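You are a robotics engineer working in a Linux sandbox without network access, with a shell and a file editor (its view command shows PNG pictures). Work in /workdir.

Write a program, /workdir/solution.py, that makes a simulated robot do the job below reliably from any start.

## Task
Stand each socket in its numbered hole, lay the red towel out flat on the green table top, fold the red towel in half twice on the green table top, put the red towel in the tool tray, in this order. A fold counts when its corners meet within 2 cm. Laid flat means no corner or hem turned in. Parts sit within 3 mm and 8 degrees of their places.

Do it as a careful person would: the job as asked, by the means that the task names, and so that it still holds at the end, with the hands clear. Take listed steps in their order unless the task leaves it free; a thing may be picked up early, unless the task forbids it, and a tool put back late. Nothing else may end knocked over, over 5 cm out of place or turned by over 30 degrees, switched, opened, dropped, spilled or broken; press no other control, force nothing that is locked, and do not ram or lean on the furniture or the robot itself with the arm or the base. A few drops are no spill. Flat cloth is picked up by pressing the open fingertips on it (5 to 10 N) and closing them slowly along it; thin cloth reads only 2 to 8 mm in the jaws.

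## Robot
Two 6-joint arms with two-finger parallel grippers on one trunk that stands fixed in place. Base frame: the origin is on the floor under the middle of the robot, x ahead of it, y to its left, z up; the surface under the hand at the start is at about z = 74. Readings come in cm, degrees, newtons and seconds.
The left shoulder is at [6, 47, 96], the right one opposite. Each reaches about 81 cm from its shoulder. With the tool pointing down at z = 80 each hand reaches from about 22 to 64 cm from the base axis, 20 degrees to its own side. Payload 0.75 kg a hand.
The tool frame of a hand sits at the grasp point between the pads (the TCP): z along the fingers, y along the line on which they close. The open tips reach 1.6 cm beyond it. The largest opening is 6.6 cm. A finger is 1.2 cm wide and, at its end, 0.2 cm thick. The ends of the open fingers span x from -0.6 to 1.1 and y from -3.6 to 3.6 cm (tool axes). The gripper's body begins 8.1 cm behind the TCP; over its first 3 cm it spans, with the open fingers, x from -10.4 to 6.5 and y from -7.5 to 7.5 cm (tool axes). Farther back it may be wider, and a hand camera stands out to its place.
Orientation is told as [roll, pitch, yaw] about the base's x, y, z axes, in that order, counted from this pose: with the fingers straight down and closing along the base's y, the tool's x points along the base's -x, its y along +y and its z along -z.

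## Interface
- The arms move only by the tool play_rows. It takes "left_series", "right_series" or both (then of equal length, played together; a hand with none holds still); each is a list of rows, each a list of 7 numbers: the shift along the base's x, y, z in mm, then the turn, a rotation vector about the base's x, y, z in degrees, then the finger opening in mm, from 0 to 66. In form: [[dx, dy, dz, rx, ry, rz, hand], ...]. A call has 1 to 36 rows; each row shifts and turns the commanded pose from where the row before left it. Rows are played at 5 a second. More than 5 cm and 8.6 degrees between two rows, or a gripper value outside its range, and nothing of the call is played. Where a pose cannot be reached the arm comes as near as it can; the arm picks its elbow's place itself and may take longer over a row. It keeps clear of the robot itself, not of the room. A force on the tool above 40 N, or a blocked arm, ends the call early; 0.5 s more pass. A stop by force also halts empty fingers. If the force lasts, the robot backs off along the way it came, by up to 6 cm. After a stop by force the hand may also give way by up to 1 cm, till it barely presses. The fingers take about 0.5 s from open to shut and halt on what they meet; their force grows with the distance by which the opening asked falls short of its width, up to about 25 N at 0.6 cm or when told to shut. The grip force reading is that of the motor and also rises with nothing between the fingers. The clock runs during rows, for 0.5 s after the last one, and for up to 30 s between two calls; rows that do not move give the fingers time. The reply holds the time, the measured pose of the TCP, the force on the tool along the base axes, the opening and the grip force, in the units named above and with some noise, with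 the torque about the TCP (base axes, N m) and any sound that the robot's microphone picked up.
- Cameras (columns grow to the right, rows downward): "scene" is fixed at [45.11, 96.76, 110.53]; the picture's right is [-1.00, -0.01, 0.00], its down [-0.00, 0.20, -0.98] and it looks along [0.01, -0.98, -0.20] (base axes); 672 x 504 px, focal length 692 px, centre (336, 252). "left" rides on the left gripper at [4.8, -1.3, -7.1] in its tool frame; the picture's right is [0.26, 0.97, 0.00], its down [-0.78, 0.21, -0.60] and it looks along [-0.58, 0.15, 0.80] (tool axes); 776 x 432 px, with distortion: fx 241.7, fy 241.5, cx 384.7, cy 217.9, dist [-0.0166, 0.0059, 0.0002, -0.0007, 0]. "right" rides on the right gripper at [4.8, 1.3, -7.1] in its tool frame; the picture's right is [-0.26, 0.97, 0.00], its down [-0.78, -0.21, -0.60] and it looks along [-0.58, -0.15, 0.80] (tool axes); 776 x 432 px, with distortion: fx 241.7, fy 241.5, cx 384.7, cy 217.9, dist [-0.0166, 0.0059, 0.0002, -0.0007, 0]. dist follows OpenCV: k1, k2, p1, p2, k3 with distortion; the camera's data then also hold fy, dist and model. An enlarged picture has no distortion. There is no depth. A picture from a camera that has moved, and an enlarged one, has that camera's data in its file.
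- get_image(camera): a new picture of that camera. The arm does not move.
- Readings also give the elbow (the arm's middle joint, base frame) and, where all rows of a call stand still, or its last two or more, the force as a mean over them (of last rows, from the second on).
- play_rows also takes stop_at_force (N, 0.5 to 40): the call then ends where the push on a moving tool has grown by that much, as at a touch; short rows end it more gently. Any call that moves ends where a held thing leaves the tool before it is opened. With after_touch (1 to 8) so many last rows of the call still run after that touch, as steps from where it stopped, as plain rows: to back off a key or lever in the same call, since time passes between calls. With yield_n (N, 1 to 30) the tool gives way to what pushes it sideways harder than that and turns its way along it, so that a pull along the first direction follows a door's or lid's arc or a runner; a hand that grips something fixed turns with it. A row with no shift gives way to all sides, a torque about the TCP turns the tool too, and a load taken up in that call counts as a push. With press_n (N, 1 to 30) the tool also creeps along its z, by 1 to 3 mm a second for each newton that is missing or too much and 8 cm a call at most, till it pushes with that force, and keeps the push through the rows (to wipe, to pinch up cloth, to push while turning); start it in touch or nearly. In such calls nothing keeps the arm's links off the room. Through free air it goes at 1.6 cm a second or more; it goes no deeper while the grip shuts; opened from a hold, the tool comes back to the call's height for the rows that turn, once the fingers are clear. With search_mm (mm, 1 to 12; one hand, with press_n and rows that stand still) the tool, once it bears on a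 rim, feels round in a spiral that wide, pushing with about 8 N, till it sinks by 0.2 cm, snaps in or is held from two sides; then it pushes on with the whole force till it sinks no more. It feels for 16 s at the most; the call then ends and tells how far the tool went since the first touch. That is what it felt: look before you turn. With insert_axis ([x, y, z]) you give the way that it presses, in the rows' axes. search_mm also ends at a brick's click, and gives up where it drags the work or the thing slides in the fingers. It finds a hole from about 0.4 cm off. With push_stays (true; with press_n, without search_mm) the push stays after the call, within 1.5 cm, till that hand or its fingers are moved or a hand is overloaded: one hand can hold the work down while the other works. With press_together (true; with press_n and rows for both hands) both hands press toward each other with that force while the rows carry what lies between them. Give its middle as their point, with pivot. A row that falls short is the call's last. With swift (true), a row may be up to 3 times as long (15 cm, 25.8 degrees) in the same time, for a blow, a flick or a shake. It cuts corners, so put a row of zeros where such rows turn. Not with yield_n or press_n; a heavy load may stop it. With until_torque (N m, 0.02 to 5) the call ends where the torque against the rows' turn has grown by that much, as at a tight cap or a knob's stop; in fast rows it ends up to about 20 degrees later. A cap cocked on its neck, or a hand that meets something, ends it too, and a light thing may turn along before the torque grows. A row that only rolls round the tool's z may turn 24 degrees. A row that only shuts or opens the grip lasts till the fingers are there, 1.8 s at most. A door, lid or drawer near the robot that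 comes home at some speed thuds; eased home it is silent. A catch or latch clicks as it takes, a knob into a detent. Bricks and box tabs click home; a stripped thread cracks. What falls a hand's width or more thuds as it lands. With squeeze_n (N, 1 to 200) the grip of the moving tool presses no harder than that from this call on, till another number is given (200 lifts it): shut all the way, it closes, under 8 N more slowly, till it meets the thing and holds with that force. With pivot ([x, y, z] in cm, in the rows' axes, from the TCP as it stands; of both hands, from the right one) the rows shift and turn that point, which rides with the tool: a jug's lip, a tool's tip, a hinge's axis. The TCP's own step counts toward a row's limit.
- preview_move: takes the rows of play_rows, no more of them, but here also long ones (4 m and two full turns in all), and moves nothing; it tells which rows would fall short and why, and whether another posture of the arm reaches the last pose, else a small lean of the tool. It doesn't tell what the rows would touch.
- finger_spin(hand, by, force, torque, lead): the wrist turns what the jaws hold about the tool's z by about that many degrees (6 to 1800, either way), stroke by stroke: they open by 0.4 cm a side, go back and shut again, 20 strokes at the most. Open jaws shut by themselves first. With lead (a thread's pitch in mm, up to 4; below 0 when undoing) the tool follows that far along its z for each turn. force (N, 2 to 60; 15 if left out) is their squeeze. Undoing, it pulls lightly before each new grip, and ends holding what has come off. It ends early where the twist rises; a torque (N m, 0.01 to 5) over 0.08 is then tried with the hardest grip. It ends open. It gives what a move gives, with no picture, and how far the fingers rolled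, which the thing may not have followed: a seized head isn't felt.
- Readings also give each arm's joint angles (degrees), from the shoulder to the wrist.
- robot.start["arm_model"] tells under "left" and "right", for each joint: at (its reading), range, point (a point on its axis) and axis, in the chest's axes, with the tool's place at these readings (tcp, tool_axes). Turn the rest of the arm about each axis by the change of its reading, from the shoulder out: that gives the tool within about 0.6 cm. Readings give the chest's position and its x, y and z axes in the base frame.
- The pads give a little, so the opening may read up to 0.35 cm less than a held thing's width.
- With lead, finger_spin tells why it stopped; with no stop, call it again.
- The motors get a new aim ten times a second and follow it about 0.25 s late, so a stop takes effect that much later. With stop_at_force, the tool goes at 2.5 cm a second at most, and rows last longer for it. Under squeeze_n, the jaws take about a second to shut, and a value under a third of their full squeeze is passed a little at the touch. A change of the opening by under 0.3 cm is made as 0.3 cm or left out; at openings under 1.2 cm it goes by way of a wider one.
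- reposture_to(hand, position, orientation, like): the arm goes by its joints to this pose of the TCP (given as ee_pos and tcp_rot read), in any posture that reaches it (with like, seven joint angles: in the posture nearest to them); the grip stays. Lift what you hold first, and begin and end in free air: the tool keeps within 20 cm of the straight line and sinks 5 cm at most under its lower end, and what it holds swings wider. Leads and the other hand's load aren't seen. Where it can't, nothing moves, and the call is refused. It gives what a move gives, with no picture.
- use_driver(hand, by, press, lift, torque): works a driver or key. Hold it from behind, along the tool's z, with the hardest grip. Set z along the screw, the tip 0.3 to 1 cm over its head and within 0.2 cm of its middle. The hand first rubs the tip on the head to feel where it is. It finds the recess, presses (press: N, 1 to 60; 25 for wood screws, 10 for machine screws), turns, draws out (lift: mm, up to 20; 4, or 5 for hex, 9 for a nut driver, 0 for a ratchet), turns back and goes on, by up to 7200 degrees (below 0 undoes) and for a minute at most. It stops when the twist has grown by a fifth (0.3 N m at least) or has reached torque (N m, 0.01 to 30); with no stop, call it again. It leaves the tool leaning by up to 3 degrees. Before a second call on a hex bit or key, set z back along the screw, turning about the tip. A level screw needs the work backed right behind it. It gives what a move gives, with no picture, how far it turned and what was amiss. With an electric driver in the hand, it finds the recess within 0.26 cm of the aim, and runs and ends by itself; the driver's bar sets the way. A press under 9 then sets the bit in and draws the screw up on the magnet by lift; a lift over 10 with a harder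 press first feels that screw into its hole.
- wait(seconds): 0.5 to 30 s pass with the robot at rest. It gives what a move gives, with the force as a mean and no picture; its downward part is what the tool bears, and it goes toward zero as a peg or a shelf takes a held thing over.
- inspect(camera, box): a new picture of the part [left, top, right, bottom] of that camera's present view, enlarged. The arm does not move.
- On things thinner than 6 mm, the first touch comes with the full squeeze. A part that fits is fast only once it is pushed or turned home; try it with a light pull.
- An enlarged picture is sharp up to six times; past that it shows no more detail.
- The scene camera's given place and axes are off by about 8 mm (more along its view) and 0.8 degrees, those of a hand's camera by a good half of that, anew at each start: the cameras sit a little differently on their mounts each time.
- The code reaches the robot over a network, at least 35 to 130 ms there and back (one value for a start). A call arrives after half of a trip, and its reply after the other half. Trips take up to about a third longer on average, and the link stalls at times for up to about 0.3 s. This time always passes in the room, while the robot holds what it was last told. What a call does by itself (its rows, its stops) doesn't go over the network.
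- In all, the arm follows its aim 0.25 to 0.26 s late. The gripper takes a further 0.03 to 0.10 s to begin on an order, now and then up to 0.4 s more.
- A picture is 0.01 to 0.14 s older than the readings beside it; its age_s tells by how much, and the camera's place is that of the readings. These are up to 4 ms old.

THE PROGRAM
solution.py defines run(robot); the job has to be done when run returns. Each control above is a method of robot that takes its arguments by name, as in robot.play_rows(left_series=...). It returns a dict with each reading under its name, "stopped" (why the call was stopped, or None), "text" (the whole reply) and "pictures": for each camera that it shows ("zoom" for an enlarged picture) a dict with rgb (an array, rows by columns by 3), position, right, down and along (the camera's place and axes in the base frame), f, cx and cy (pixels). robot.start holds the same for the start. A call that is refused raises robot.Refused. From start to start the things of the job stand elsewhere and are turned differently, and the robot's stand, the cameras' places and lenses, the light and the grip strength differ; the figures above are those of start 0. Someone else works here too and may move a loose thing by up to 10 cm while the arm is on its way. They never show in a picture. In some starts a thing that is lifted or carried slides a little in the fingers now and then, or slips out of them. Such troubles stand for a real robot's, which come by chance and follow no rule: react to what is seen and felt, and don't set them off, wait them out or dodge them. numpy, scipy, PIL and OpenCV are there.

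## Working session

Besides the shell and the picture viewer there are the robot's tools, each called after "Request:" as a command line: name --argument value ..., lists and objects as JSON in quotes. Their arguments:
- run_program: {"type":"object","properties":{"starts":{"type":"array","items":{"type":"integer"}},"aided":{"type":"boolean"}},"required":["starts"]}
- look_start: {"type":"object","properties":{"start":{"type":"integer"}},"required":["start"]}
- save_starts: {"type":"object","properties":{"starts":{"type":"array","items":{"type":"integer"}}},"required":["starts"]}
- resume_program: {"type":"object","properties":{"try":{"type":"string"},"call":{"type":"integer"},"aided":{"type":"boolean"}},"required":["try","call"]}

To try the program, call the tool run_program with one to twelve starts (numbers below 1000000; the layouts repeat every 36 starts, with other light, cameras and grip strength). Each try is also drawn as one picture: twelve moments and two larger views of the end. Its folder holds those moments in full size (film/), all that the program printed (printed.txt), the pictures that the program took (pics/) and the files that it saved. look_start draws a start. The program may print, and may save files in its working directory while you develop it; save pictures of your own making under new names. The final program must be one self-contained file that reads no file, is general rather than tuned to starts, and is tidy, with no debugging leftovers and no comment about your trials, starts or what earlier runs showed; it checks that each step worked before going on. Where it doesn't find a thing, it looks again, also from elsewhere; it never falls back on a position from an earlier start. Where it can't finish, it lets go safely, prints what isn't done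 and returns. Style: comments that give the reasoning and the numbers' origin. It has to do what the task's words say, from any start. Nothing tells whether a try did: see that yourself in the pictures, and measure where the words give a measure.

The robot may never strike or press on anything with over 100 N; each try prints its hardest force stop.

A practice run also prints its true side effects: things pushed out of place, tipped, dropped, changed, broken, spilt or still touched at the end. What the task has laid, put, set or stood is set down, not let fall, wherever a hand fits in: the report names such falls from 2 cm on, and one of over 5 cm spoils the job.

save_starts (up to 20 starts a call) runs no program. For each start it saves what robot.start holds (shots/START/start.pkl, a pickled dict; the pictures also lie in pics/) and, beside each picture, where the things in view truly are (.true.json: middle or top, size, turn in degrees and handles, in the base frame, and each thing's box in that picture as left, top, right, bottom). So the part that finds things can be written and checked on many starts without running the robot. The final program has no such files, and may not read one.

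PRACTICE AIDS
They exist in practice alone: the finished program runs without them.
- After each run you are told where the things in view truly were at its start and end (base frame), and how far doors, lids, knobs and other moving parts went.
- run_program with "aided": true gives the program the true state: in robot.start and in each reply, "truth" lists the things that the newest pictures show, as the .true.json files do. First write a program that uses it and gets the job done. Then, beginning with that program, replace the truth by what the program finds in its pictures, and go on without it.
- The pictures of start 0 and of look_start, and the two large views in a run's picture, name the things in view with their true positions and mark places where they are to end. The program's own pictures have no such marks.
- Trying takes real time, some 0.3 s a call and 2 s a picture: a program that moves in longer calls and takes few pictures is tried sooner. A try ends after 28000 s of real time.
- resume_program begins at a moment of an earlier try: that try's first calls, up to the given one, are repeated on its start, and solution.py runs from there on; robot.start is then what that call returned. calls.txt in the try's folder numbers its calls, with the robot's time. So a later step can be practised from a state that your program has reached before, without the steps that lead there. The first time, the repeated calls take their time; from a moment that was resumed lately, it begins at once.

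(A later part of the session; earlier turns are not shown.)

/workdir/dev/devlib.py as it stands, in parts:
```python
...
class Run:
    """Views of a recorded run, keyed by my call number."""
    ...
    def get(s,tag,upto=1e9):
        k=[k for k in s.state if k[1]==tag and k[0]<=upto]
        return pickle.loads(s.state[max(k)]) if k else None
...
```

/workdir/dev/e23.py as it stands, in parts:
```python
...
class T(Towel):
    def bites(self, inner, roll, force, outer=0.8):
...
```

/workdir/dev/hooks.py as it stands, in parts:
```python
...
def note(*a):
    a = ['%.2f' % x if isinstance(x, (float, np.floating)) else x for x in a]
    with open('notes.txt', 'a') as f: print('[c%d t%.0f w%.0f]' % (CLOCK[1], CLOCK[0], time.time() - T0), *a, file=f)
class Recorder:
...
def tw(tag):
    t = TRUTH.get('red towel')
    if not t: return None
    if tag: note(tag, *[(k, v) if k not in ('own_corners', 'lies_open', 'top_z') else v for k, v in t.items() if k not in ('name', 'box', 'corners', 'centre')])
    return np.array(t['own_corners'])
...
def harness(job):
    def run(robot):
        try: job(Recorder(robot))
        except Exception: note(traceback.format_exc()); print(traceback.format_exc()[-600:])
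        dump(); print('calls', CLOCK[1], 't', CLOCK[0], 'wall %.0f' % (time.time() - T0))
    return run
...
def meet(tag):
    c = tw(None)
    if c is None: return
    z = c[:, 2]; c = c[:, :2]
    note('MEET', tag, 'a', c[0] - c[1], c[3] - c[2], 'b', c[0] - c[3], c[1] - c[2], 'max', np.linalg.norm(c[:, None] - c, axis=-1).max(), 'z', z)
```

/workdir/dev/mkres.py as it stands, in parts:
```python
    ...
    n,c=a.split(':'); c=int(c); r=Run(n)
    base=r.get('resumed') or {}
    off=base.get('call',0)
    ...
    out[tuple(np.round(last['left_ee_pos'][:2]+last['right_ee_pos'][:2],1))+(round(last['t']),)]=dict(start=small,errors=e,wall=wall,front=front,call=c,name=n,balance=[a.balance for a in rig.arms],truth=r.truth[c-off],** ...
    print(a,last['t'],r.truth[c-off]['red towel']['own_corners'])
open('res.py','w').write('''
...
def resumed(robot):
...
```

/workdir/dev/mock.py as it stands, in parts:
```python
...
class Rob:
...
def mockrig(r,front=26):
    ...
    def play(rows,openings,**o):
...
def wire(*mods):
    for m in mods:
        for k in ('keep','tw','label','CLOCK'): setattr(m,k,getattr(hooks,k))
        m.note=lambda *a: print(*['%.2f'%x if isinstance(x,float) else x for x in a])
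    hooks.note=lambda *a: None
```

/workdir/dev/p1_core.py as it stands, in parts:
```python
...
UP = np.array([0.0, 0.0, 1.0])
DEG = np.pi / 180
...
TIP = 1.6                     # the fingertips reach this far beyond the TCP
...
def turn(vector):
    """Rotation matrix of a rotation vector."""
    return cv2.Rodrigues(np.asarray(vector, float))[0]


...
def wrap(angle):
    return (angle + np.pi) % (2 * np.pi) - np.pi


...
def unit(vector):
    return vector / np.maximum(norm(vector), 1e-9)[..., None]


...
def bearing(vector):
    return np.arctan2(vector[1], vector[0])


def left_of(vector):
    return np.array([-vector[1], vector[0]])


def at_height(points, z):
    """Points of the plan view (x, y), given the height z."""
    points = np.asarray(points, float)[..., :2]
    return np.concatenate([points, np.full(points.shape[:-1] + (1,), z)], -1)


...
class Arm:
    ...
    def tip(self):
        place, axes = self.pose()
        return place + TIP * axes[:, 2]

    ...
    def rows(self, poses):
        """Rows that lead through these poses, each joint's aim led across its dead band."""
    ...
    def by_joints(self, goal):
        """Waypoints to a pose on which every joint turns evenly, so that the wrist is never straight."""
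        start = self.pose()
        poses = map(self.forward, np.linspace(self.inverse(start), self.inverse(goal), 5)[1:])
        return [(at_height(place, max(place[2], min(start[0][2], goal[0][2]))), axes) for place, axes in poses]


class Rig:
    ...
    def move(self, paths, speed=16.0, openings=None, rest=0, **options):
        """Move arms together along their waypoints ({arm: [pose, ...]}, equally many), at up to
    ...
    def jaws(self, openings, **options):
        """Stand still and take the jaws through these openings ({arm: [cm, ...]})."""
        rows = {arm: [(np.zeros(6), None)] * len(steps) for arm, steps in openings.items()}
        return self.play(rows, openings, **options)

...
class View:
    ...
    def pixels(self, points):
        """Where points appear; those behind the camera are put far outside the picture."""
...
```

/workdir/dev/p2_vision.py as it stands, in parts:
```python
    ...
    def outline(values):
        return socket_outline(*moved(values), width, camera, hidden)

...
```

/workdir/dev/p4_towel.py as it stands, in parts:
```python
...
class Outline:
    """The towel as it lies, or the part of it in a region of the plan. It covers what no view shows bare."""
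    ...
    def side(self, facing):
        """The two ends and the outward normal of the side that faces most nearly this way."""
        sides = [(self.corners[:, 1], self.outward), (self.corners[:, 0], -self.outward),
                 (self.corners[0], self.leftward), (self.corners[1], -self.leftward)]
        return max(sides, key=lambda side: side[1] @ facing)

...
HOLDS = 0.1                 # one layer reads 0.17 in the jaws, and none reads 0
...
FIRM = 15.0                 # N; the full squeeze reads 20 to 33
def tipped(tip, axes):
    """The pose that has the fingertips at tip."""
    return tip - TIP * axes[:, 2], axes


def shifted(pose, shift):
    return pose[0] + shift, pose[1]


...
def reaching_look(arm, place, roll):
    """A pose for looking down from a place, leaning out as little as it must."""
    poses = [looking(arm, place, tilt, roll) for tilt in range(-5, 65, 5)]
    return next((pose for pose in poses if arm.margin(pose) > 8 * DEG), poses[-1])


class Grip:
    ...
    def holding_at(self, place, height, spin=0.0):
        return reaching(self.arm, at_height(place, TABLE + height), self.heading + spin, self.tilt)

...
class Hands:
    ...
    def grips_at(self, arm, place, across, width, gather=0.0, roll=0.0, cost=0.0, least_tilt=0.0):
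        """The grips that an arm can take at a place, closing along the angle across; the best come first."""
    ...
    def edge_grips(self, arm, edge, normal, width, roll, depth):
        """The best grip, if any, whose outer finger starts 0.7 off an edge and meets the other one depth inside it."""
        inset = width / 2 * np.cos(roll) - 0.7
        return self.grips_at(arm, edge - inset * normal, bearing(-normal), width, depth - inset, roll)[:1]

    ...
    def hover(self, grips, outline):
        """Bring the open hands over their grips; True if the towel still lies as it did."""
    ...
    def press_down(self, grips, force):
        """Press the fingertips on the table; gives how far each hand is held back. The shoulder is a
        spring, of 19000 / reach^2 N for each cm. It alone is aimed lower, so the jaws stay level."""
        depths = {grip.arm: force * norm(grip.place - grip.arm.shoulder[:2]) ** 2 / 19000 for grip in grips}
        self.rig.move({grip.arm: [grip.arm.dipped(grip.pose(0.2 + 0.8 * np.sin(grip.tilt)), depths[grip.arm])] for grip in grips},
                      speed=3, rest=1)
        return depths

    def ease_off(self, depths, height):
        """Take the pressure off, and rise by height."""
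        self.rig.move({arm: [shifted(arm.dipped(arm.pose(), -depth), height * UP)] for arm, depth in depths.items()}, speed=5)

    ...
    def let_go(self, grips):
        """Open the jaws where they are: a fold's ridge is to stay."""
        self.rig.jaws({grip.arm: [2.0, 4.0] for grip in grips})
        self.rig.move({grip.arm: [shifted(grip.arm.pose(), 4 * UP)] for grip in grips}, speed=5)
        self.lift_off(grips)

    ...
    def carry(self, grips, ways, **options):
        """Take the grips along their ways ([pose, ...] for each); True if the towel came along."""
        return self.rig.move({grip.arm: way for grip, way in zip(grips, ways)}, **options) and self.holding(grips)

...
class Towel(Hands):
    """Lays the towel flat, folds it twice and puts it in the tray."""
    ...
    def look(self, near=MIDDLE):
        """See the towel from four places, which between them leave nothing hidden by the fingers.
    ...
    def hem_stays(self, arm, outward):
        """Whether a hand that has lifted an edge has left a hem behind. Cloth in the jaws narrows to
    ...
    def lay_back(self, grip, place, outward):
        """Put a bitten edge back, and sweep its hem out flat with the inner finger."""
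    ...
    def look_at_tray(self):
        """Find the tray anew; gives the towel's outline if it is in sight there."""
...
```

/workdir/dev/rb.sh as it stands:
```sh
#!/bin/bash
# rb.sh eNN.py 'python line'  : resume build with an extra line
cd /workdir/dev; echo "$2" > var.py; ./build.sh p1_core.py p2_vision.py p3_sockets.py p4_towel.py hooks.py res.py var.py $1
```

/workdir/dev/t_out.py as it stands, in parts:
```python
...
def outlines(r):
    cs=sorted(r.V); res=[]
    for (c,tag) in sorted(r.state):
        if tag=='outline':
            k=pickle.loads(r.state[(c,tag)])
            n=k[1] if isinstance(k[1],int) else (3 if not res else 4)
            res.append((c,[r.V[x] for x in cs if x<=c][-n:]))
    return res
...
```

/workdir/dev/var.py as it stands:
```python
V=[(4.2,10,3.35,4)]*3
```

```bash
cd /workdir/dev; grep -n "def \|^class " p1_core.py | cut -c1-140; sed -n '/    def rows/,/^class Rig/p' p1_core.py | head -80; sed -n '/    def play/,/    def go/p' p1_core.py
```

```text
19:class Trouble(Exception):
25:def turn(vector):
30:def turn_of(matrix):
35:def about_y(angle):
40:def about_z(angle):
45:def hand_axes(heading, tilt=0.0):
50:def wrap(angle):
54:def norm(vector):
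58:def unit(vector):
62:def direction(angle):
66:def bearing(vector):
70:def left_of(vector):
74:def at_height(points, z):
80:def between(a, b, share):
104:def hand_points(pose, opening):
110:class Arm:
114:    def __init__(self, name, start):
134:    def forward(self, q):
142:    def inverse(self, pose, near=None):
161:    def margin(self, pose):
170:    def pose(self):
173:    def tip(self):
177:    def camera(self, read, errors=None):
183:    def radial(self, point):
187:    def within_band(self, lead, joints):
191:    def take(self, reply, aim=None):
209:    def rows(self, poses):
225:    def steered(self, point, target, axes):
231:        def pose(steps):
234:        def misfit(steps):
240:    def dipped(self, pose, depth):
244:    def by_joints(self, goal):
251:class Rig:
254:    def __init__(self, robot):
261:    def wall_gap(self, pose):
264:    def fits(self, arm, *poses):
270:    def hand_gap(left, right):
274:    def way(self, start, goal, height):
281:    def travel(self, arm, goal, height=84.0, **options):
284:    def play(self, rows, openings, **options):
301:    def move(self, paths, speed=16.0, openings=None, rest=0, **options):
321:    def go(self, arm, *path, opening=None, **options):
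324:    def settle(self, goals, within=0.15, tries=3):
333:    def jaws(self, openings, **options):
338:    def unwind(self, arm, pose):
349:    def look(self, arm):
353:def within_row_limits(rows):
365:def picture_axes(picture):
370:def hsv(rgb):
377:def colour_balance(rgb):
386:class Plan:
390:    def __init__(self, low, high, cell):
396:    def around(cls, centre, radius, cell):
399:    def place(self, row_column):
402:    def sample(self, image, points):
407:class View:
410:    def __init__(self, picture, arm):
417:    def pose(self):
420:    def pixels(self, points):
433:    def sights(self, pixels):
439:    def from_above(self, plan, z, image=None):
444:    def sees(self, plan, z, slant):
449:    def colours(self):
452:    def green(self):
456:    def red(self):
461:def disc(radius):
468:def table_marks(view):
489:def shared_marks(a, b):
505:class Calibration:
512:    def __init__(self, rig):
516:    def add(self, view):
527:    def misfit(self, errors):
539:    def solve(self):
    def rows(self, poses):
        """Rows that lead through these poses, each joint's aim led across its dead band."""
        path = [self.read]
        for pose in poses:
            path.append(self.inverse(pose, path[-1] + self.errors[:6]) - self.errors[:6])
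        # A joint is worth leading across its band only where it has a tenth of a degree to go.
        moving = np.ptp(path, axis=0) > 0.1 * DEG
        lead, rows = self.lead, []
        before = self.forward(self.read + lead)
        for joints, goal in zip(path, path[1:]):
            lead = self.within_band(lead + 20 * moving * (goal - joints), goal)
            after = self.forward(goal + lead)
            rows.append((np.r_[10 * (after[0] - before[0]), turn_of(after[1] @ before[1].T) / DEG], (goal, lead)))
            before = after
        return rows

    def steered(self, point, target, axes):
        """The pose near axes that takes a point of the hand (in the tool's axes) to target with
        the elbow still. In a short way down the elbow hardly turns, so its dead band would show in
        full as a side step; the wrist, with half the band and half the lever, stands in for it."""
        joints = self.read + self.errors[:6]

        def pose(steps):
            return self.forward(joints + np.insert(steps, 2, 0))

        def misfit(steps):
            place, turned = pose(steps)
            return np.r_[(place + turned @ point - target) / 0.01, turn_of(turned @ axes.T) / DEG]

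        return pose(optimize.least_squares(misfit, np.zeros(5)).x)

    def dipped(self, pose, depth):
        """The pose that lies depth lower by a turn of the shoulder alone."""
        return self.forward(self.inverse(pose) + [0, depth / norm(pose[0][:2] - self.shoulder[:2]), 0, 0, 0, 0])

    def by_joints(self, goal):
        """Waypoints to a pose on which every joint turns evenly, so that the wrist is never straight."""
        start = self.pose()
        poses = map(self.forward, np.linspace(self.inverse(start), self.inverse(goal), 5)[1:])
        return [(at_height(place, max(place[2], min(start[0][2], goal[0][2]))), axes) for place, axes in poses]


class Rig:
    def play(self, rows, openings, **options):
        """Play rows ({arm: [(step, aim), ...]}) with an opening for each; True if none stopped."""
        count = len(next(iter(rows.values())))
        for first in range(0, count, 36):
            part = slice(first, first + 36)
            series = {arm.name + "_series": [[*map(float, step), 10 * float(opening)] for
                                             (step, _), opening in zip(rows[arm][part], openings[arm][part])]
                      for arm in rows}
            reply = self.robot.play_rows(**series, **options)
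            for arm in self.arms:
                arm.take(reply, rows[arm][part][-1][1] if arm in rows else None)
            for arm in rows:
                arm.asked = openings[arm][part][-1]
            if reply["stopped"]:
                return False
        return True

    def move(self, paths, speed=16.0, openings=None, rest=0, **options):
        """Move arms together along their waypoints ({arm: [pose, ...]}, equally many), at up to
        speed (cm/s), easing in and out; then stand for rest rows."""
        paths = {arm: [arm.pose()] + list(path) for arm, path in paths.items()}
        # Legs are timed by the slower hand; 30 degrees a second stays inside a row's limit.
        legs = np.max([[max(norm(b[0] - a[0]) / speed, norm(turn_of(b[1] @ a[1].T)) / (30 * DEG))
                        for a, b in zip(path, path[1:])] for path in paths.values()], axis=0)
        marks = np.r_[0, np.cumsum(legs + 1e-6)]
        count = int(np.ceil(marks[-1] * 5))
        pace = np.ones(1) if count <= 1 else np.r_[0.5, np.ones(count - 1), 0.35]
        where = np.interp(np.cumsum(pace) / pace.sum() * marks[-1], marks, np.arange(len(marks)))
        where = np.r_[where, np.full(rest, where[-1])]
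        legs = np.minimum(where.astype(int), len(marks) - 2)
        rows = {arm: arm.rows([between(path[i], path[i + 1], w - i) for i, w in zip(legs, where)])
                for arm, path in paths.items()}
        rows = within_row_limits(rows)
        count = len(next(iter(rows.values())))
        openings = {arm: [(openings or {}).get(arm, arm.asked)] * count for arm in paths}
        return self.play(rows, openings, **options)

    def go(self, arm, *path, opening=None, **options):
```

```bash
cd /workdir/dev && python3 mkres.py 042_start140:351 042_start138:299 042_start133:429 042_start142:354 042_start134:321 2>&1 | tail -8; cat > e28.py <<'E'
from p4_towel import *  # dev
from hooks import *  # dev

def bite(t, arm, edge, normal, w=4.2, roll=10, thick=None, cap=35, depth=3.35, F=4.0, pics=0, steps=6, out=0.7, **_):
    rig = t.rig
    if thick: roll = np.arcsin(thick / w) / DEG
    grip, = t.edge_grips(arm, edge + (out - 0.7) * normal, normal, w, roll * DEG, depth + out - 0.7); grips = [grip]
    t.hover(grips, t.outline)
    rig.move({arm: [grip.pose(3)]}, speed=8); rig.move({arm: [grip.pose(1.2)]}, speed=5)
    depths = t.press_down(grips, F); tw('pressed')
    def zoom():
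        v = rig.look(arm); p, ax = arm.pose(); c = v.pixels((p + 1.6 * ax[:, 2])[None])[0]
        rig.robot.inspect(camera=arm.name, box=[int(c[0] - 90), int(c[1] - 55), int(c[0] + 90), int(c[1] + 45)])
    if pics: zoom()
    p0, ax0 = arm.pose(); axis = np.cross(at_height(unit(grip.gather), 0), UP); inward = at_height(-normal, 0)
    opens = [*np.linspace(w, 1.4, steps + 1)[1:], 0.0, 0.0]
    def pose(o):
        if not thick: return shifted((p0, ax0), (w - o) / w * grip.way())
        r = min(np.arcsin(min(thick / max(o, 1e-3), 1)), cap * DEG); r0 = roll * DEG
        tip0 = p0 + TIP * ax0[:, 2]; low0 = tip0 - w / 2 * (np.cos(r0) * inward + np.sin(r0) * UP)
        low = low0 + (depth + out) * (w * np.cos(r0) - o * np.cos(r)) / (w * np.cos(r0)) * inward
        return tipped(low + o / 2 * (np.cos(r) * inward + np.sin(r) * UP), turn((r - r0) * axis) @ ax0)
    if thick: opens = [*np.linspace(w, 1.8, steps)[1:], 1.5, 1.25, 1.0, 0.0, 0.0]
    for part in ([opens[:2], opens[2:4], opens[4:6], opens[6:]] if pics else [opens]):
        rig.play({arm: arm.rows([pose(o) for o in part])}, {arm: part})
        if pics: note('STEP', arm.opening, arm.tip(), tw(None)[:, 1:].ravel()); zoom()
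    shut = arm.opening; t.ease_off(depths, 0.3); tries = [shut]
    for slack in (0.1, 0.4, 0.4):
        if arm.squeeze < FIRM and arm.opening > HOLDS:
            tries.append(arm.opening); rig.jaws({arm: [max(arm.opening + slack, 0.35), 0.0, 0.0]})
    note('PINCH', tries, arm.opening, arm.squeeze)
    if pics: zoom()
    return grip

def job(robot):
    rig = resumed(robot)
    line = [l for l in TRAYS if l[0] == rig.saved['name']][0]
    t = Towel(rig, np.array(line[1]), np.array([71, -38.2, 1.7, 76.6, 0, 0]))
    t.look(2); meet('before')
    for v in V:
        strip = t.outline.widths.max() > 30
        arm = rig.left if strip else rig.right
        ends, normal = t.outline.side(v.get('side', (0, 1) if strip else (0, -1))); edge = ends.mean(0) + v.get('off', 0) * unit(ends[1] - ends[0])
        grip = bite(t, arm, edge, normal, **v); grips = [grip]
        t.carry(grips, [[grip.holding_at(arm.tip(), 2.5), grip.holding_at(edge - 3 * normal, 6.5)]], speed=7, rest=1)
        stays = t.hem_stays(arm, normal)
        if v.get('go') and (v['go'] > 1 or not stays):
            toward = np.array([0, -1.]); grip.tilt, start, spin = 0, arm.tip()[:2], wrap(bearing(toward) - bearing(normal))
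            end = t.tray[:2] + 8.3 * toward + [v.get('dx', 0), 0]; run = (end - start) @ toward
            way = [grip.holding_at(end - short * run * toward + aside * (start - end + run * toward), height, (1 - aside) * spin)
                   for short, aside, height in ((0.9, 0.7, 5), (0.62, 0.05, 5.5), (0.3, 0, 5.5), (0.05, 0, 4.2), (0, 0, 2.2))]
            t.carry(grips, [way], speed=7, rest=1); t.let_go(grips); t.look_at_tray(); meet('after'); tw('end'); break
        t.lay_back(grip, edge - 1.2 * normal, normal)
        if v is not V[-1]: t.look(0)
        meet('after')
    print(''.join(l.split('] ', 1)[1][:150].rstrip() + '\n' for l in open('notes.txt') if l.split()[3] in ('MEET', 'PINCH', 'BAND', 'lifted', 'STOPPED', 'STEP')))

TRAYS = [('042_start140', [40.7, -45.7, 1.57]), ('042_start138', [40.1, -48.1, 1.57]), ('042_start133', [38, -48.7, 1.52]), ('042_start142', [38.3, -47.7, 1.57]), ('042_start134', [40, -47.9, 1.57])]
run = harness(job)
E
./rb.sh e28.py 'V=[dict(pics=1)]'; cat mock.py | head -50
```

```text
Traceback (most recent call last):
  File "/workdir/dev/mkres.py", line 20, in <module>
    assert r.log[c-off][0]=='play_rows', r.log[c-off][0]
           ^^^^^^^^^^^^^^^^^^^^^^^^^^^^
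AssertionError: get_image
2451 lines
from t_out import *
import p4_towel, hooks, sys
np.set_printoptions(precision=1,suppress=True,linewidth=200)
class Rob:
    last={'left_gripper_force':0,'right_gripper_force':0}
    def get_image(s,**k): pass
def mockrig(r,front=26):
    rig=r.rig; rig.front=front; rig.wall=-63.6; rig.robot=Rob(); rig.n=0
    def play(rows,openings,**o):
        for arm in rows:
            aim=rows[arm][-1][1]
            for st,a in rows[arm]:
                assert norm(st[:3])<=50 and norm(st[3:])<=8.6,(arm.name,st)
                if a is not None:
                    m=arm.margin(arm.forward(a[0]+arm.errors[:6]))
                    if m<-3*DEG: print('   margin',arm.name,m/DEG,arm.forward(a[0])[0]); break
            if aim is not None: arm.read,arm.lead=aim
            arm.asked=openings[arm][-1]; arm.opening=max(arm.asked,0.25)
        rig.n+=len(rows[arm])/5+0.6
        g=rig.hand_gap(rig.left.pose(),rig.right.pose())
        if g<2: print('   gap',g)
        return True
    rig.play=play; rig.look=lambda arm: None
    return rig
def wire(*mods):
    for m in mods:
        for k in ('keep','tw','label','CLOCK'): setattr(m,k,getattr(hooks,k))
        m.note=lambda *a: print(*['%.2f'%x if isinstance(x,float) else x for x in a])
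    hooks.note=lambda *a: None
```

```bash
cd /workdir/dev && sed -i "s/^    base=r.get('resumed') or {}/    while r.log[c][0]!='play_rows': c-=1\n    base=r.get('resumed') or {}/; s/    print(a,last/    print(a,c,last/" mkres.py && python3 mkres.py 042_start140:351 042_start138:299 042_start133:429 042_start142:354 042_start134:321 2>&1 | tail -8 | cut -c1-150; ./rb.sh e28.py 'V=[dict(pics=1)]'
cat > x11.py <<'E'
from mock import *
import e28
wire(p4_towel, e28)
r=Run('042_start140'); rig=mockrig(r,26)
for a in rig.arms: a.squeeze=25
t=Towel(rig,np.array([40,-47,1.57]),np.array([70,-45,1.0,76.6]))
Outline.has_moved=lambda s,v: False
t.outline=Outline([v for c,v in outlines(r) if c<=351][-1])
for v in (dict(),dict(thick=0.6),dict(thick=0.6,cap=25,w=4.6)):
    rig.move({arm: arm.by_joints(reaching_look(arm, (38, arm.side * 15, 105), arm.side * -30)) for arm in rig.arms})
    ends,normal=t.outline.side((0,-1)); g=e28.bite(t,rig.right,ends.mean(0),normal,**v); print(ends.mean(0),rig.right.tip(),rig.right.pose()[1][:,2])
E
python3 x11.py 2>&1 | tail
```

```text
042_start140:351 349 531.5 [[30.6, -12.6, 74.9], [30.0, -12.5, 74.4], [30.0, -13.0, 74.3], [30.4, -12.8, 74.1]]
042_start138:299 297 425.6 [[31.5, -8.7, 74.2], [31.8, -8.6, 74.1], [32.1, -9.0, 75.2], [31.4, -9.3, 74.4]]
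042_start133:429 427 634.8 [[29.9, -11.1, 74.3], [30.3, -10.4, 74.1], [30.7, -10.5, 75.3], [30.1, -11.0, 74.5]]
042_start142:354 352 532.5 [[30.3, -11.9, 74.1], [30.9, -12.5, 74.1], [30.5, 27.0, 74.1], [30.1, 27.0, 74.2]]
042_start134:321 319 497.5 [[30.5, -13.1, 74.3], [30.7, -12.7, 74.1], [30.4, 26.7, 74.1], [30.3, 25.8, 74.3]]
2451 lines
PINCH [0.25] 0.25 25
[ 37.3 -13. ] [37.5 -9.6 74.5] [ 0.   0.2 -1. ]
PINCH [0.25] 0.25 25
[ 37.3 -13. ] [37.5 -9.6 74.5] [ 0.   0.6 -0.8]
PINCH [0.25] 0.25 25
[ 37.3 -13. ] [37.5 -9.6 74.5] [ 0.   0.4 -0.9]
```

Request:
resume_program --try "042_start140" --call 349 --aided true

```text
start 140: the program ran to its end; ended at 561 s after 35 calls; force stops 0; side effects: none; picture: runs/043_start140/film.png
truly, at the start (base frame, cm): socket block middle [71.6, -46.9, 75.3], turned 38.0 degrees; thirteen millimetre socket middle [45.3, -53.3, 76.3], turned -91.0 degrees; seventeen millimetre socket middle [35.1, -37.6, 76.3], turned -91.0 degrees; nineteen millimetre socket middle [40.5, -45.7, 76.3], turned -91.0 degrees; twenty-two millimetre socket middle [34.8, -53.1, 76.3], turned -91.0 degrees; twenty-seven millimetre socket middle [45.6, -38.3, 76.3], turned -91.0 degrees; red towel middle [46.9, -18.4, 75.8], its own corners [[41.9, -17.7, 74.1], [43.7, -30.7, 77.6], [51.8, -27.4, 74.1], [52.9, -7.7, 74.1]], 29% lying open; green table top top [60.0, 7.7, 74.0], turned 90.0 degrees; tray top [40.4, -46.2, 74.4], turned -91.0 degrees; tool tray middle [40.4, -46.2, 75.1], turned -91.0 degrees
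truly, at the end (base frame, cm): socket block middle [63.2, -46.4, 75.3], turned 36.0 degrees; thirteen millimetre socket middle [55.0, -51.6, 76.9], turned -120.0 degrees; seventeen millimetre socket middle [58.3, -49.1, 76.9], turned -164.0 degrees; nineteen millimetre socket middle [62.0, -46.5, 76.9], turned -52.0 degrees; twenty-two millimetre socket middle [65.8, -43.6, 76.9], turned -22.0 degrees; twenty-seven millimetre socket middle [70.0, -40.6, 76.9], turned -133.0 degrees; red towel middle [36.8, -5.1, 74.4], its own corners [[29.9, -14.0, 74.6], [29.5, -14.0, 74.4], [29.6, -14.4, 74.3], [29.7, -14.2, 74.1]], 26% lying open; green table top top [60.0, 7.7, 74.0], turned 90.0 degrees; tray top [40.4, -46.2, 74.4], turned -91.0 degrees; tool tray middle [40.4, -46.2, 75.1], turned -91.0 degrees; folded blue t-shirt middle [45.9, 60.3, 76.9], turned -89.0 degrees; folded blue t-shirt middle [47.6, 60.8, 74.9], turned -91.0 degrees
MEET before a [ 0.6 -0.1] [0.4 0.2] b [0.2 0.2] [0.  0.5] max 0.72 z [74.9 74.4 74.3 74.1]
STEP 3.36 [ 37.34 -11.75  74.2 ] [-12.6  74.9 -12.5  74.4 -13.   74.3 -12.8  74.1]
STOPPED stopped in row 2 (right hand): the held thing left the tool; the commanded pose is now the measured one
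STEP 2.21 [ 37.45 -10.54  74.15] [-11.9  75.2 -11.8  74.4 -12.3  74.3 -12.1  74.1]
STOPPED stopped in row 2 (right hand): the held thing left the tool; the commanded pose is now the measured one
STEP 1.23 [ 37.47 -10.54  74.3 ] [-11.8  74.8 -11.6  74.5 -12.2  74.4 -12.   74.1]
STEP 0.45 [37.73 -9.62 74.63] [-10.9  77.2 -10.9  76.8 -11.2  77.  -11.3  76.3]
PINCH [0.45, 0.45] 0.34 32.90
BAND 0.00 0.34
lifted 82.60 [[30.8, -9.6, 82.6], [30.4, -10.5, 81.9], [30.6, -10.7, 82.1], [30.8, -10.9, 81.6]] 0.22
MEET after a [0.4 0. ] [0.1 0.2] b [0.2 0.2] [-0.1  0.4] max 0.50 z [74.6 74.4 74.3 74.1]

calls 35 t 560.5 wall 1339
```

```bash
ls /workdir/runs | tail -2; ls /workdir/runs/043*/pics | tr '\n' ' ' | sed 's/[0-9a-z_]*.json//g'
```

```text
042_start143
043_start140
 396_left.png  397_right.png  399_left.png  400_right.png  402_right.png  406_right.png  407_zoom.png  409_right.png  410_zoom.png  413_right.png  414_zoom.png  416_right.png  417_zoom.png  419_right.png  420_zoom.png  423_right.png  424_zoom.png  426_right.png 
```

```bash
cd /workdir && python3 -c "
from PIL import Image; import glob
fs=sorted(glob.glob('runs/043_start140/pics/*zoom.png')); ims=[Image.open(f).convert('RGB') for f in fs]; print(ims[0].size)
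w=520; h=int(ims[0].size[1]*w/ims[0].size[0]); o=Image.new('RGB',(3*w,2*h))
for i,m in enumerate(ims): o.paste(m.resize((w,h)),(i%3*w,i//3*h))
o.save('v/a.jpg',quality=90)"
```

```text
(776, 436)
```

View /workdir/v/a.jpg

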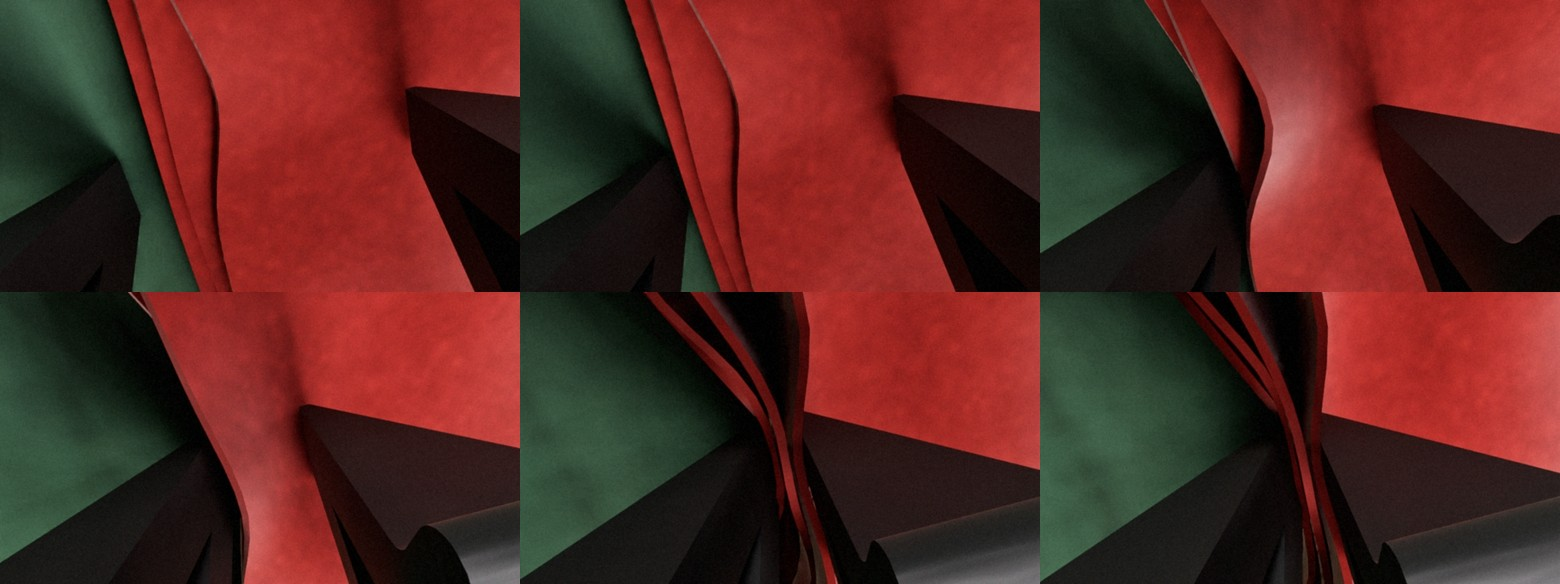

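```bash
cd /workdir/dev && python3 - <<'E'
s=open('e28.py').read()
s=s.replace("""    print(''.join(l.split('] ', 1)[1][:150].rstrip() + '\\n' for l in open('notes.txt') if l.split()[3] in ('MEET', 'PINCH', 'BAND', 'lifted', 'STOPPED', 'STEP')))""",
"""    print(' '.join((l.split(' max ')[1][:4] + '\\n' if 'MEET' in l else 'z' + str([round(c[2] - 74) for c in eval(l[l.index('[['):l.index(']]') + 2])]) if 'lifted' in l else l.split('] ', 1)[1][:50].rstrip()) for l in open('notes.txt') if l.split()[3] in ('MEET', 'PINCH', 'BAND', 'lifted', 'STOPPED', 'STEP')))""")
open('e28.py','w').write(s)
E
./rb.sh e28.py 'V=[dict(),dict(),dict()]'
```

```text
2451 lines
```

Request:
resume_program --try "042_start140" --call 349 --aided true

```text
start 140: the program ran to its end; ended at 610 s after 60 calls; force stops 0; side effects: none; picture: runs/044_start140/film.png
truly, at the start (base frame, cm): socket block middle [71.6, -46.9, 75.3], turned 38.0 degrees; thirteen millimetre socket middle [45.3, -53.3, 76.3], turned -91.0 degrees; seventeen millimetre socket middle [35.1, -37.6, 76.3], turned -91.0 degrees; nineteen millimetre socket middle [40.5, -45.7, 76.3], turned -91.0 degrees; twenty-two millimetre socket middle [34.8, -53.1, 76.3], turned -91.0 degrees; twenty-seven millimetre socket middle [45.6, -38.3, 76.3], turned -91.0 degrees; red towel middle [46.9, -18.4, 75.8], its own corners [[41.9, -17.7, 74.1], [43.7, -30.7, 77.6], [51.8, -27.4, 74.1], [52.9, -7.7, 74.1]], 29% lying open; green table top top [60.0, 7.7, 74.0], turned 90.0 degrees; tray top [40.4, -46.2, 74.4], turned -91.0 degrees; tool tray middle [40.4, -46.2, 75.1], turned -91.0 degrees
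truly, at the end (base frame, cm): socket block middle [63.2, -46.4, 75.3], turned 36.0 degrees; thirteen millimetre socket middle [55.0, -51.6, 76.9], turned -120.0 degrees; seventeen millimetre socket middle [58.3, -49.1, 76.9], turned -164.0 degrees; nineteen millimetre socket middle [62.0, -46.5, 76.9], turned -52.0 degrees; twenty-two millimetre socket middle [65.8, -43.6, 76.9], turned -22.0 degrees; twenty-seven millimetre socket middle [70.0, -40.6, 76.9], turned -133.0 degrees; red towel middle [35.8, -6.2, 74.4], its own corners [[28.8, -15.1, 74.5], [28.4, -15.0, 74.4], [28.6, -15.6, 74.3], [28.5, -15.2, 74.1]], 26% lying open; green table top top [60.0, 7.7, 74.0], turned 90.0 degrees; tray top [40.4, -46.2, 74.4], turned -91.0 degrees; tool tray middle [40.4, -46.2, 75.1], turned -91.0 degrees; folded blue t-shirt middle [45.9, 60.3, 76.9], turned -89.0 degrees; folded blue t-shirt middle [47.6, 60.8, 74.9], turned -91.0 degrees
0.72
 PINCH [0.76, 0.5] 0.34 33.30 BAND 0.00 0.34 z[8, 7, 6, 6] 0.67
 PINCH [0.62, 0.39] 0.31 33.00 BAND 1.00 0.31 z[8, 7, 7, 0] 0.54
 PINCH [0.73, 0.53] 0.39 32.30 BAND 0.00 0.39 z[8, 7, 8, 7] 0.63

calls 60 t 609.9 wall 207
```

```bash
cd /workdir/dev && ./rb.sh e28.py 'V=[dict(thick=0.6),dict(thick=0.6),dict(thick=0.6)]'
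```

```text
2451 lines
```

Request:
resume_program --try "042_start140" --call 349 --aided true

```text
start 140: the program ran to its end; ended at 612 s after 58 calls; force stops 0; side effects: none; picture: runs/045_start140/film.png
truly, at the start (base frame, cm): socket block middle [71.6, -46.9, 75.3], turned 38.0 degrees; thirteen millimetre socket middle [45.3, -53.3, 76.3], turned -91.0 degrees; seventeen millimetre socket middle [35.1, -37.6, 76.3], turned -91.0 degrees; nineteen millimetre socket middle [40.5, -45.7, 76.3], turned -91.0 degrees; twenty-two millimetre socket middle [34.8, -53.1, 76.3], turned -91.0 degrees; twenty-seven millimetre socket middle [45.6, -38.3, 76.3], turned -91.0 degrees; red towel middle [46.9, -18.4, 75.8], its own corners [[41.9, -17.7, 74.1], [43.7, -30.7, 77.6], [51.8, -27.4, 74.1], [52.9, -7.7, 74.1]], 29% lying open; green table top top [60.0, 7.7, 74.0], turned 90.0 degrees; tray top [40.4, -46.2, 74.4], turned -91.0 degrees; tool tray middle [40.4, -46.2, 75.1], turned -91.0 degrees
truly, at the end (base frame, cm): socket block middle [63.2, -46.4, 75.3], turned 36.0 degrees; thirteen millimetre socket middle [55.0, -51.6, 76.9], turned -120.0 degrees; seventeen millimetre socket middle [58.3, -49.1, 76.9], turned -164.0 degrees; nineteen millimetre socket middle [62.0, -46.5, 76.9], turned -52.0 degrees; twenty-two millimetre socket middle [65.8, -43.6, 76.9], turned -22.0 degrees; twenty-seven millimetre socket middle [70.0, -40.6, 76.9], turned -133.0 degrees; red towel middle [36.8, -6.8, 74.4], its own corners [[29.3, -15.2, 74.6], [28.9, -15.2, 74.4], [29.1, -15.7, 74.3], [28.8, -14.8, 74.1]], 26% lying open; green table top top [60.0, 7.7, 74.0], turned 90.0 degrees; tray top [40.4, -46.2, 74.4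], turned -91.0 degrees; tool tray middle [40.4, -46.2, 75.1], turned -91.0 degrees; folded blue t-shirt middle [45.9, 60.3, 76.9], turned -89.0 degrees; folded blue t-shirt middle [47.6, 60.8, 74.9], turned -91.0 degrees
0.72
 PINCH [0.34] 0.31 28.60 BAND 1.00 0.31 z[8, 7, 7, 0] 0.60
 PINCH [0.39] 0.34 33.20 BAND 1.00 0.31 z[8, 7, 8, 0] 0.85
 PINCH [0.42, 0.36] 0.31 33.00 BAND 1.00 0.31 z[8, 8, 8, 0] 0.95

calls 58 t 611.9 wall 240
```

```bash
cd /workdir/dev && python3 - <<'E'
s=open('e28.py').read()
a=s.index("def bite"); b=s.index("def job")
bite='''def bite(t, arm, edge, normal, w=4.2, roll=10, rise=None, depth=3.35, F=4.0, steps=6, out=0.7, **_):
    rig = t.rig
    grips = t.edge_grips(arm, edge + (out - 0.7) * normal, normal, w, roll * DEG, depth + out - 0.7)
    if not grips: return None
    grip, = grips
    t.hover(grips, t.outline)
    rig.move({arm: [grip.pose(3)]}, speed=8); rig.move({arm: [grip.pose(1.2)]}, speed=5)
    depths = t.press_down(grips, F); tw('pressed')
    p0, ax0 = arm.pose(); axis = np.cross(at_height(unit(grip.gather), 0), UP); inward = at_height(-normal, 0)
    opens = [*np.linspace(w, 1.4, steps + 1)[1:], 0.0, 0.0]
    def pose(o):
        p = shifted((p0, ax0), (w - o) / w * grip.way())
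        if not rise: return p
        r = np.interp(o, rise[:2], [rise[2] - roll, 0]) * DEG
        inner = p[0] + TIP * ax0[:, 2] + o / 2 * (np.cos(roll * DEG) * inward + np.sin(roll * DEG) * UP)
        return inner + turn(r * axis) @ (p[0] - inner), turn(r * axis) @ ax0
    rig.play({arm: arm.rows([pose(o) for o in opens])}, {arm: opens})
    shut = arm.opening; z = arm.tip()[2] - 74; t.ease_off(depths, 0.3); tries = [shut]
    for slack in (0.1, 0.4, 0.4):
        if arm.squeeze < FIRM and arm.opening > HOLDS:
            tries.append(arm.opening); rig.jaws({arm: [max(arm.opening + slack, 0.35), 0.0, 0.0]})
    note('PINCH', tries, arm.opening, 'z', z)
    return grip

'''
open('bites.py','w').write("from p4_towel import *  # dev\nfrom hooks import *  # dev\n\n"+bite)
open('e28.py','w').write(s[:a]+"from bites import *  # dev\n"+s[b:])
E
cat > x11.py <<'E'
from mock import *
import bites
wire(p4_towel, bites)
r=Run('042_start140'); rig=mockrig(r,26)
for a in rig.arms: a.squeeze=25
t=Towel(rig,np.array([40,-47,1.57]),np.array([70,-45,1.0,76.6]))
Outline.has_moved=lambda s,v: False
t.outline=Outline([v for c,v in outlines(r) if c<=351][-1])
for v in (dict(),dict(rise=(1.9,3.1,-4),steps=9),dict(steps=20)):
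    rig.move({arm: arm.by_joints(reaching_look(arm, (38, arm.side * 15, 105), arm.side * -30)) for arm in rig.arms})
    ends,normal=t.outline.side((0,-1)); g=bites.bite(t,rig.right,ends.mean(0),normal,**v); print(ends,rig.right.tip(),rig.right.pose()[1][:,2])
E
python3 x11.py 2>&1 | tail; ./rb.sh 'bites.py e28.py' 'V=[dict(rise=(1.9,3.1,-4),steps=9),dict(steps=22),dict(roll=7,F=8),dict(rise=(1.9,3.1,-4),steps=9),dict(off=4.5,go=2,dx=2)]'
```

```text
PINCH [0.25] 0.25 z -0.27
[[ 29.9 -12.4]
 [ 44.7 -13.5]] [37.5 -9.6 74.5] [ 0.   0.2 -1. ]
PINCH [0.25] 0.25 z -0.27
[[ 29.9 -12.4]
 [ 44.7 -13.5]] [37.5 -9.6 74.5] [-0.  -0.1 -1. ]
PINCH [0.25] 0.25 z -0.27
[[ 29.9 -12.4]
 [ 44.7 -13.5]] [37.5 -9.6 74.5] [ 0.   0.2 -1. ]
2445 lines
```

Request:
resume_program --try "042_start140" --call 349 --aided true

```text
start 140: the program ran to its end; ended at 686 s after 107 calls; force stops 0; side effects: none; picture: runs/046_start140/film.png
truly, at the start (base frame, cm): socket block middle [71.6, -46.9, 75.3], turned 38.0 degrees; thirteen millimetre socket middle [45.3, -53.3, 76.3], turned -91.0 degrees; seventeen millimetre socket middle [35.1, -37.6, 76.3], turned -91.0 degrees; nineteen millimetre socket middle [40.5, -45.7, 76.3], turned -91.0 degrees; twenty-two millimetre socket middle [34.8, -53.1, 76.3], turned -91.0 degrees; twenty-seven millimetre socket middle [45.6, -38.3, 76.3], turned -91.0 degrees; red towel middle [46.9, -18.4, 75.8], its own corners [[41.9, -17.7, 74.1], [43.7, -30.7, 77.6], [51.8, -27.4, 74.1], [52.9, -7.7, 74.1]], 29% lying open; green table top top [60.0, 7.7, 74.0], turned 90.0 degrees; tray top [40.4, -46.2, 74.4], turned -91.0 degrees; tool tray middle [40.4, -46.2, 75.1], turned -91.0 degrees
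truly, at the end (base frame, cm): socket block middle [63.2, -46.4, 75.3], turned 36.0 degrees; thirteen millimetre socket middle [55.0, -51.6, 76.9], turned -120.0 degrees; seventeen millimetre socket middle [58.3, -49.1, 76.9], turned -164.0 degrees; nineteen millimetre socket middle [62.0, -46.5, 76.9], turned -52.0 degrees; twenty-two millimetre socket middle [65.8, -43.6, 76.9], turned -22.0 degrees; twenty-seven millimetre socket middle [70.0, -40.6, 76.9], turned -133.0 degrees; red towel middle [39.3, -47.1, 74.9], its own corners [[31.6, -55.7, 74.8], [31.7, -56.0, 74.6], [31.9, -56.4, 74.5], [38.8, -46.0, 74.5]], 25% lying open; green table top top [60.0, 7.7, 74.0], turned 90.0 degrees; tray top [40.4, -46.2, 74.4], turned -91.0 degrees; tool tray middle [40.4, -46.2, 75.1], turned -91.0 degrees; folded blue t-shirt middle [45.9, 60.3, 76.9], turned -89.0 degrees; folded blue t-shirt middle [47.6, 60.8, 74.9], turned -91.0 degrees
0.72
 PINCH [0.42, 0.42] 0.31 z 0.34 BAND 1.00 0.31 z[9, 9, 9, 0] 0.95
 PINCH [0.73, 0.53] 0.34 z 0.39 BAND 1.00 0.31 z[8, 7, 8, 0] 0.92
 PINCH [0.45, 0.45] 0.34 z 0.19 BAND 0.40 0.34 z[10, 9, 10, 5] 1.02
 PINCH [0.42, 0.39] 0.31 z 0.33 BAND 0.60 0.31 z[8, 7, 7, 0] 0.81
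 PINCH [0.45, 0.45] 0.36 z 0.37 BAND 0.20 0.36 z[8, 7, 7, 0] 12.4

calls 107 t 685.5 wall 480
```

```bash
cd /workdir/dev; cat t_stage.py | head -30; grep -E "OUTLINE|CHOSEN|DRAG|PEEL|spread|eased" ../runs/042_start136/notes.txt | sed -e 's/ w[0-9]*\]/]/' | cut -c1-170 | head -50
```

```text
import sys,re,ast,numpy as np
np.set_printoptions(precision=1,suppress=True,linewidth=200)
for a in sys.argv[1:]:
    n,cs=a.split(':'); lo,hi=map(int,cs.split('-')); print('==',n)
    for l in open('/workdir/runs/%s/notes.txt'%n.replace('_','_start')):
        m=re.match(r'\[c(\d+) t(\d+) w\d+\] (.*)',l)
        if not m or not lo<=int(m.group(1))<=hi: continue
        t=m.group(3); k=re.search(r'\[\[.*\]\]',t)
        if k and not t.startswith('pinch ('):
            c=np.array(ast.literal_eval(k.group(0))); print(' c'+m.group(1),t.split()[0].ljust(8),' '.join(str(x) for x in c),' | 0-1',c[0]-c[1],'3-2',c[3]-c[2])
        elif not t.startswith(('MEET','OUTLINE')): print(' c'+m.group(1),t[:200])
[c182 t226] OUTLINE area 321 middle [ 49.13 -19.21] [27.13 17.04] [16.49 21.97] 4.97 None
[c189 t238] DRAG right [ 43.7  -14.67] [36.83  6.88] None
[c202 t263] OUTLINE area 278 middle [45.75  7.13] [20.72 11.02] [18.37 20.38] 1.87 None
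[c202 t263] CHOSEN -3.34 [41.81 -4.  ] 2.27 1 [55.8  15.37] 0.50 None best -3.34 hem 2 [0. 0. 0. 0.]
[c210 t276] spread True 52 -9 75
[c220 t293] eased 28.61 38.80 0.37 0.42
[c234 t319] OUTLINE area 322 middle [54.47  2.67] [18.64  5.22] [29.9  40.97] 3.25 None
[c234 t319] CHOSEN -1.73 [ 58.38 -17.03] 1.12 1 [44.36 11.15] 0.80 2 best -1.73 hem 0 [0. 0. 1. 0.]
[c243 t335] spread False -17 -130 -1
[c250 t346] eased 24.26 37.06 0.31 0.42
[c264 t373] OUTLINE area 322 middle [33.43  0.34] [12.2   0.58] [37.22 37.44] 1.93 None
[c264 t373] PEEL right [ 0 -1] [ 31.57 -19.  ]
[c288 t414] OUTLINE area 325 middle [43.59 -7.77] [22.81 12.93] [40.03 17.7 ] 3.33 None
[c288 t414] CHOSEN -3.32 [ 45.36 -24.06] 2.15 None [34.34  9.88] 1.40 3 best -3.32 hem 0 [0. 0. 0. 0.]
[c297 t427] spread False -37 -42 -49
[c303 t438] eased 26.75 37.85 0.24 0.37
[c317 t465] OUTLINE area 378 middle [37.97 -1.98] [13.19  3.64] [33.54 35.59] 0.50 None
[c317 t465] PEEL left [0 1] [42.91 13.03]
[c340 t504] OUTLINE area 341 middle [42.17  9.65] [13.8 16.7] [35.59 23.11] 4.00 None
[c340 t504] CHOSEN -1.84 [47.53 -2.62] 0.84 0 [45.16 27.19] 1.12 None best -1.84 hem 2 [0. 0. 0. 0.]
[c349 t518] spread True 12 0 80
[c356 t530] eased 25.60 35.37 0.35 0.22
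[c370 t556] OUTLINE area 511 middle [49.51 -0.2 ] [ 2.58 25.67] [37.62 35.85] 2.20 None
[c370 t556] PEEL left [-1  0] [51.38 18.31]
[c393 t598] OUTLINE area 425 middle [44.17  7.59] [ 7.22 18.59] [31.4  34.72] 2.32 None
[c393 t598] PEEL left [1 0] [45.49 22.75]
[c416 t641] OUTLINE area 446 middle [44.8   6.66] [ 7.66 19.5 ] [34.89 35.38] 2.70 None
[c416 t641] CHOSEN -0.46 [51.08 -8.25] 0.43 0 [47.9  26.85] 1.16 None best -0.46 hem 2 [0. 0. 0. 0.]
[c424 t652] spread True -2 -30 40
[c430 t663] eased 26.66 39.25 0.35 0.22
[c444 t688] OUTLINE area 447 middle [52.32 -0.09] [ 9.01 21.38] [32.51 33.12] 1.96 None
[c452 t701] DRAG left [52.51 15.09] [46.13 22.69] None
[c465 t720] OUTLINE area 476 middle [47.67 12.25] [14.17 21.27] [33.62 29.41] 4.10 None
[c465 t720] CHOSEN -1.22 [57.15 -2.37] 0.24 0 [44.61 31.8 ] 1.25 None best -1.22 hem 2 [0. 0. 0. 0.]
[c474 t739] spread True -12 2 32
[c480 t749] eased 24.88 38.88 0.46 0.22
[c494 t776] OUTLINE area 469 middle [53.08  1.69] [11.09 20.44] [34.57 36.76] 4.10 None
[c494 t776] CHOSEN -2.98 [ 60.26 -15.22] 0.20 0 [49.6  20.03] 1.92 None best -2.17 hem 0 [0. 0. 1. 0.]
[c503 t791] spread False 2 -109 35
[c510 t803] eased 31.64 41.30 0.26 0.22
[c524 t828] OUTLINE area 428 middle [39.71 -1.34] [15.53 13.36] [43.89 30.82] 3.73 None
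[c524 t828] CHOSEN -2.05 [ 41.52 -22.27] 0.57 0 [45.75 12.77] 0.57 3 best -2.05 hem 2 [1.  0.  0.6 0. ]
[c533 t842] spread True 6 -42 43
[c540 t853] eased 28.60 40.20 0.22 0.40
[c554 t878] OUTLINE area 913 middle [45.64  2.05] [30.46 21.29] [36.94 38.25] 3.62 None
[c554 t878] CHOSEN 2.51 [ 41.65 -19.49] 0.10 1 [29.33 17.18] 0.20 2 best 2.51 hem 0 [0.6  0.   1.36 0.  ]
[c563 t895] spread False -19 -146 -38
[c568 t904] eased 28.21 40.79 0.22 0.22
[c582 t931] OUTLINE area 1109 middle [42.75  1.24] [29.01 29.14] [37.99 38.54] 0.80 None
[c582 t931] CHOSEN 1.94 [ 28.61 -18.25] 0.34 1 [28.25 20.79] 0.22 2 best 2.47 hem 0 [1.36 0.   0.82 0.  ]
```

```bash
cd /workdir/dev && python3 - <<'E'
s=open('bites.py').read()
s=s.replace("out=0.7, **_","out=0.7, along=0, **_").replace("    if not grips: return None","    if along: grips = t.grips_at(arm, edge - along * normal, bearing(left_of(normal)), w)[:1]\n    if not grips: return None")
s=s.replace("axis = np.cross(at_height(unit(grip.gather), 0), UP)","axis = np.cross(at_height(-normal, 0), UP)")
open('bites.py','w').write(s)
E
sed -n 54,60p p1_core.py; ./rb.sh 'bites.py e28.py' 'V=[dict(out=-0.9,w=5.0,roll=0,depth=3.41,F=8,go=2)]'
```

```text
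def norm(vector):
    return np.linalg.norm(vector, axis=-1)


def unit(vector):
    return vector / np.maximum(norm(vector), 1e-9)[..., None]

2446 lines
```

Request:
resume_program --try "042_start140" --call 349 --aided true

```text
start 140: the program ran to its end; ended at 573 s after 26 calls; force stops 0; side effects: none; picture: runs/047_start140/film.png
truly, at the start (base frame, cm): socket block middle [71.6, -46.9, 75.3], turned 38.0 degrees; thirteen millimetre socket middle [45.3, -53.3, 76.3], turned -91.0 degrees; seventeen millimetre socket middle [35.1, -37.6, 76.3], turned -91.0 degrees; nineteen millimetre socket middle [40.5, -45.7, 76.3], turned -91.0 degrees; twenty-two millimetre socket middle [34.8, -53.1, 76.3], turned -91.0 degrees; twenty-seven millimetre socket middle [45.6, -38.3, 76.3], turned -91.0 degrees; red towel middle [46.9, -18.4, 75.8], its own corners [[41.9, -17.7, 74.1], [43.7, -30.7, 77.6], [51.8, -27.4, 74.1], [52.9, -7.7, 74.1]], 29% lying open; green table top top [60.0, 7.7, 74.0], turned 90.0 degrees; tray top [40.4, -46.2, 74.4], turned -91.0 degrees; tool tray middle [40.4, -46.2, 75.1], turned -91.0 degrees
truly, at the end (base frame, cm): socket block middle [63.2, -46.4, 75.3], turned 36.0 degrees; thirteen millimetre socket middle [55.0, -51.6, 76.9], turned -120.0 degrees; seventeen millimetre socket middle [58.3, -49.1, 76.9], turned -164.0 degrees; nineteen millimetre socket middle [62.0, -46.5, 76.9], turned -52.0 degrees; twenty-two millimetre socket middle [65.8, -43.6, 76.9], turned -22.0 degrees; twenty-seven millimetre socket middle [70.0, -40.6, 76.9], turned -133.0 degrees; red towel middle [39.7, -37.8, 75.3], its own corners [[34.9, -58.7, 74.5], [30.5, -40.0, 74.5], [31.7, -28.8,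 74.3], [32.1, -28.3, 74.1]], 38% lying open; green table top top [60.0, 7.7, 74.0], turned 90.0 degrees; tray top [40.4, -46.2, 74.4], turned -91.0 degrees; tool tray middle [40.4, -46.2, 75.1], turned -91.0 degrees; folded blue t-shirt middle [45.9, 60.3, 76.9], turned -89.0 degrees; folded blue t-shirt middle [47.6, 60.8, 74.9], turned -91.0 degrees
0.72
 PINCH [0.22] 0.22 z 0.28 BAND 1.00 0.22 z[4, 0, 0, 0] 30.5

calls 26 t 573.0 wall 140
```

```bash
cd /workdir/dev && ./rb.sh 'bites.py e28.py' 'V=[dict(along=1.8,w=5.2,F=8,go=2)]'
```

```text
2446 lines
```

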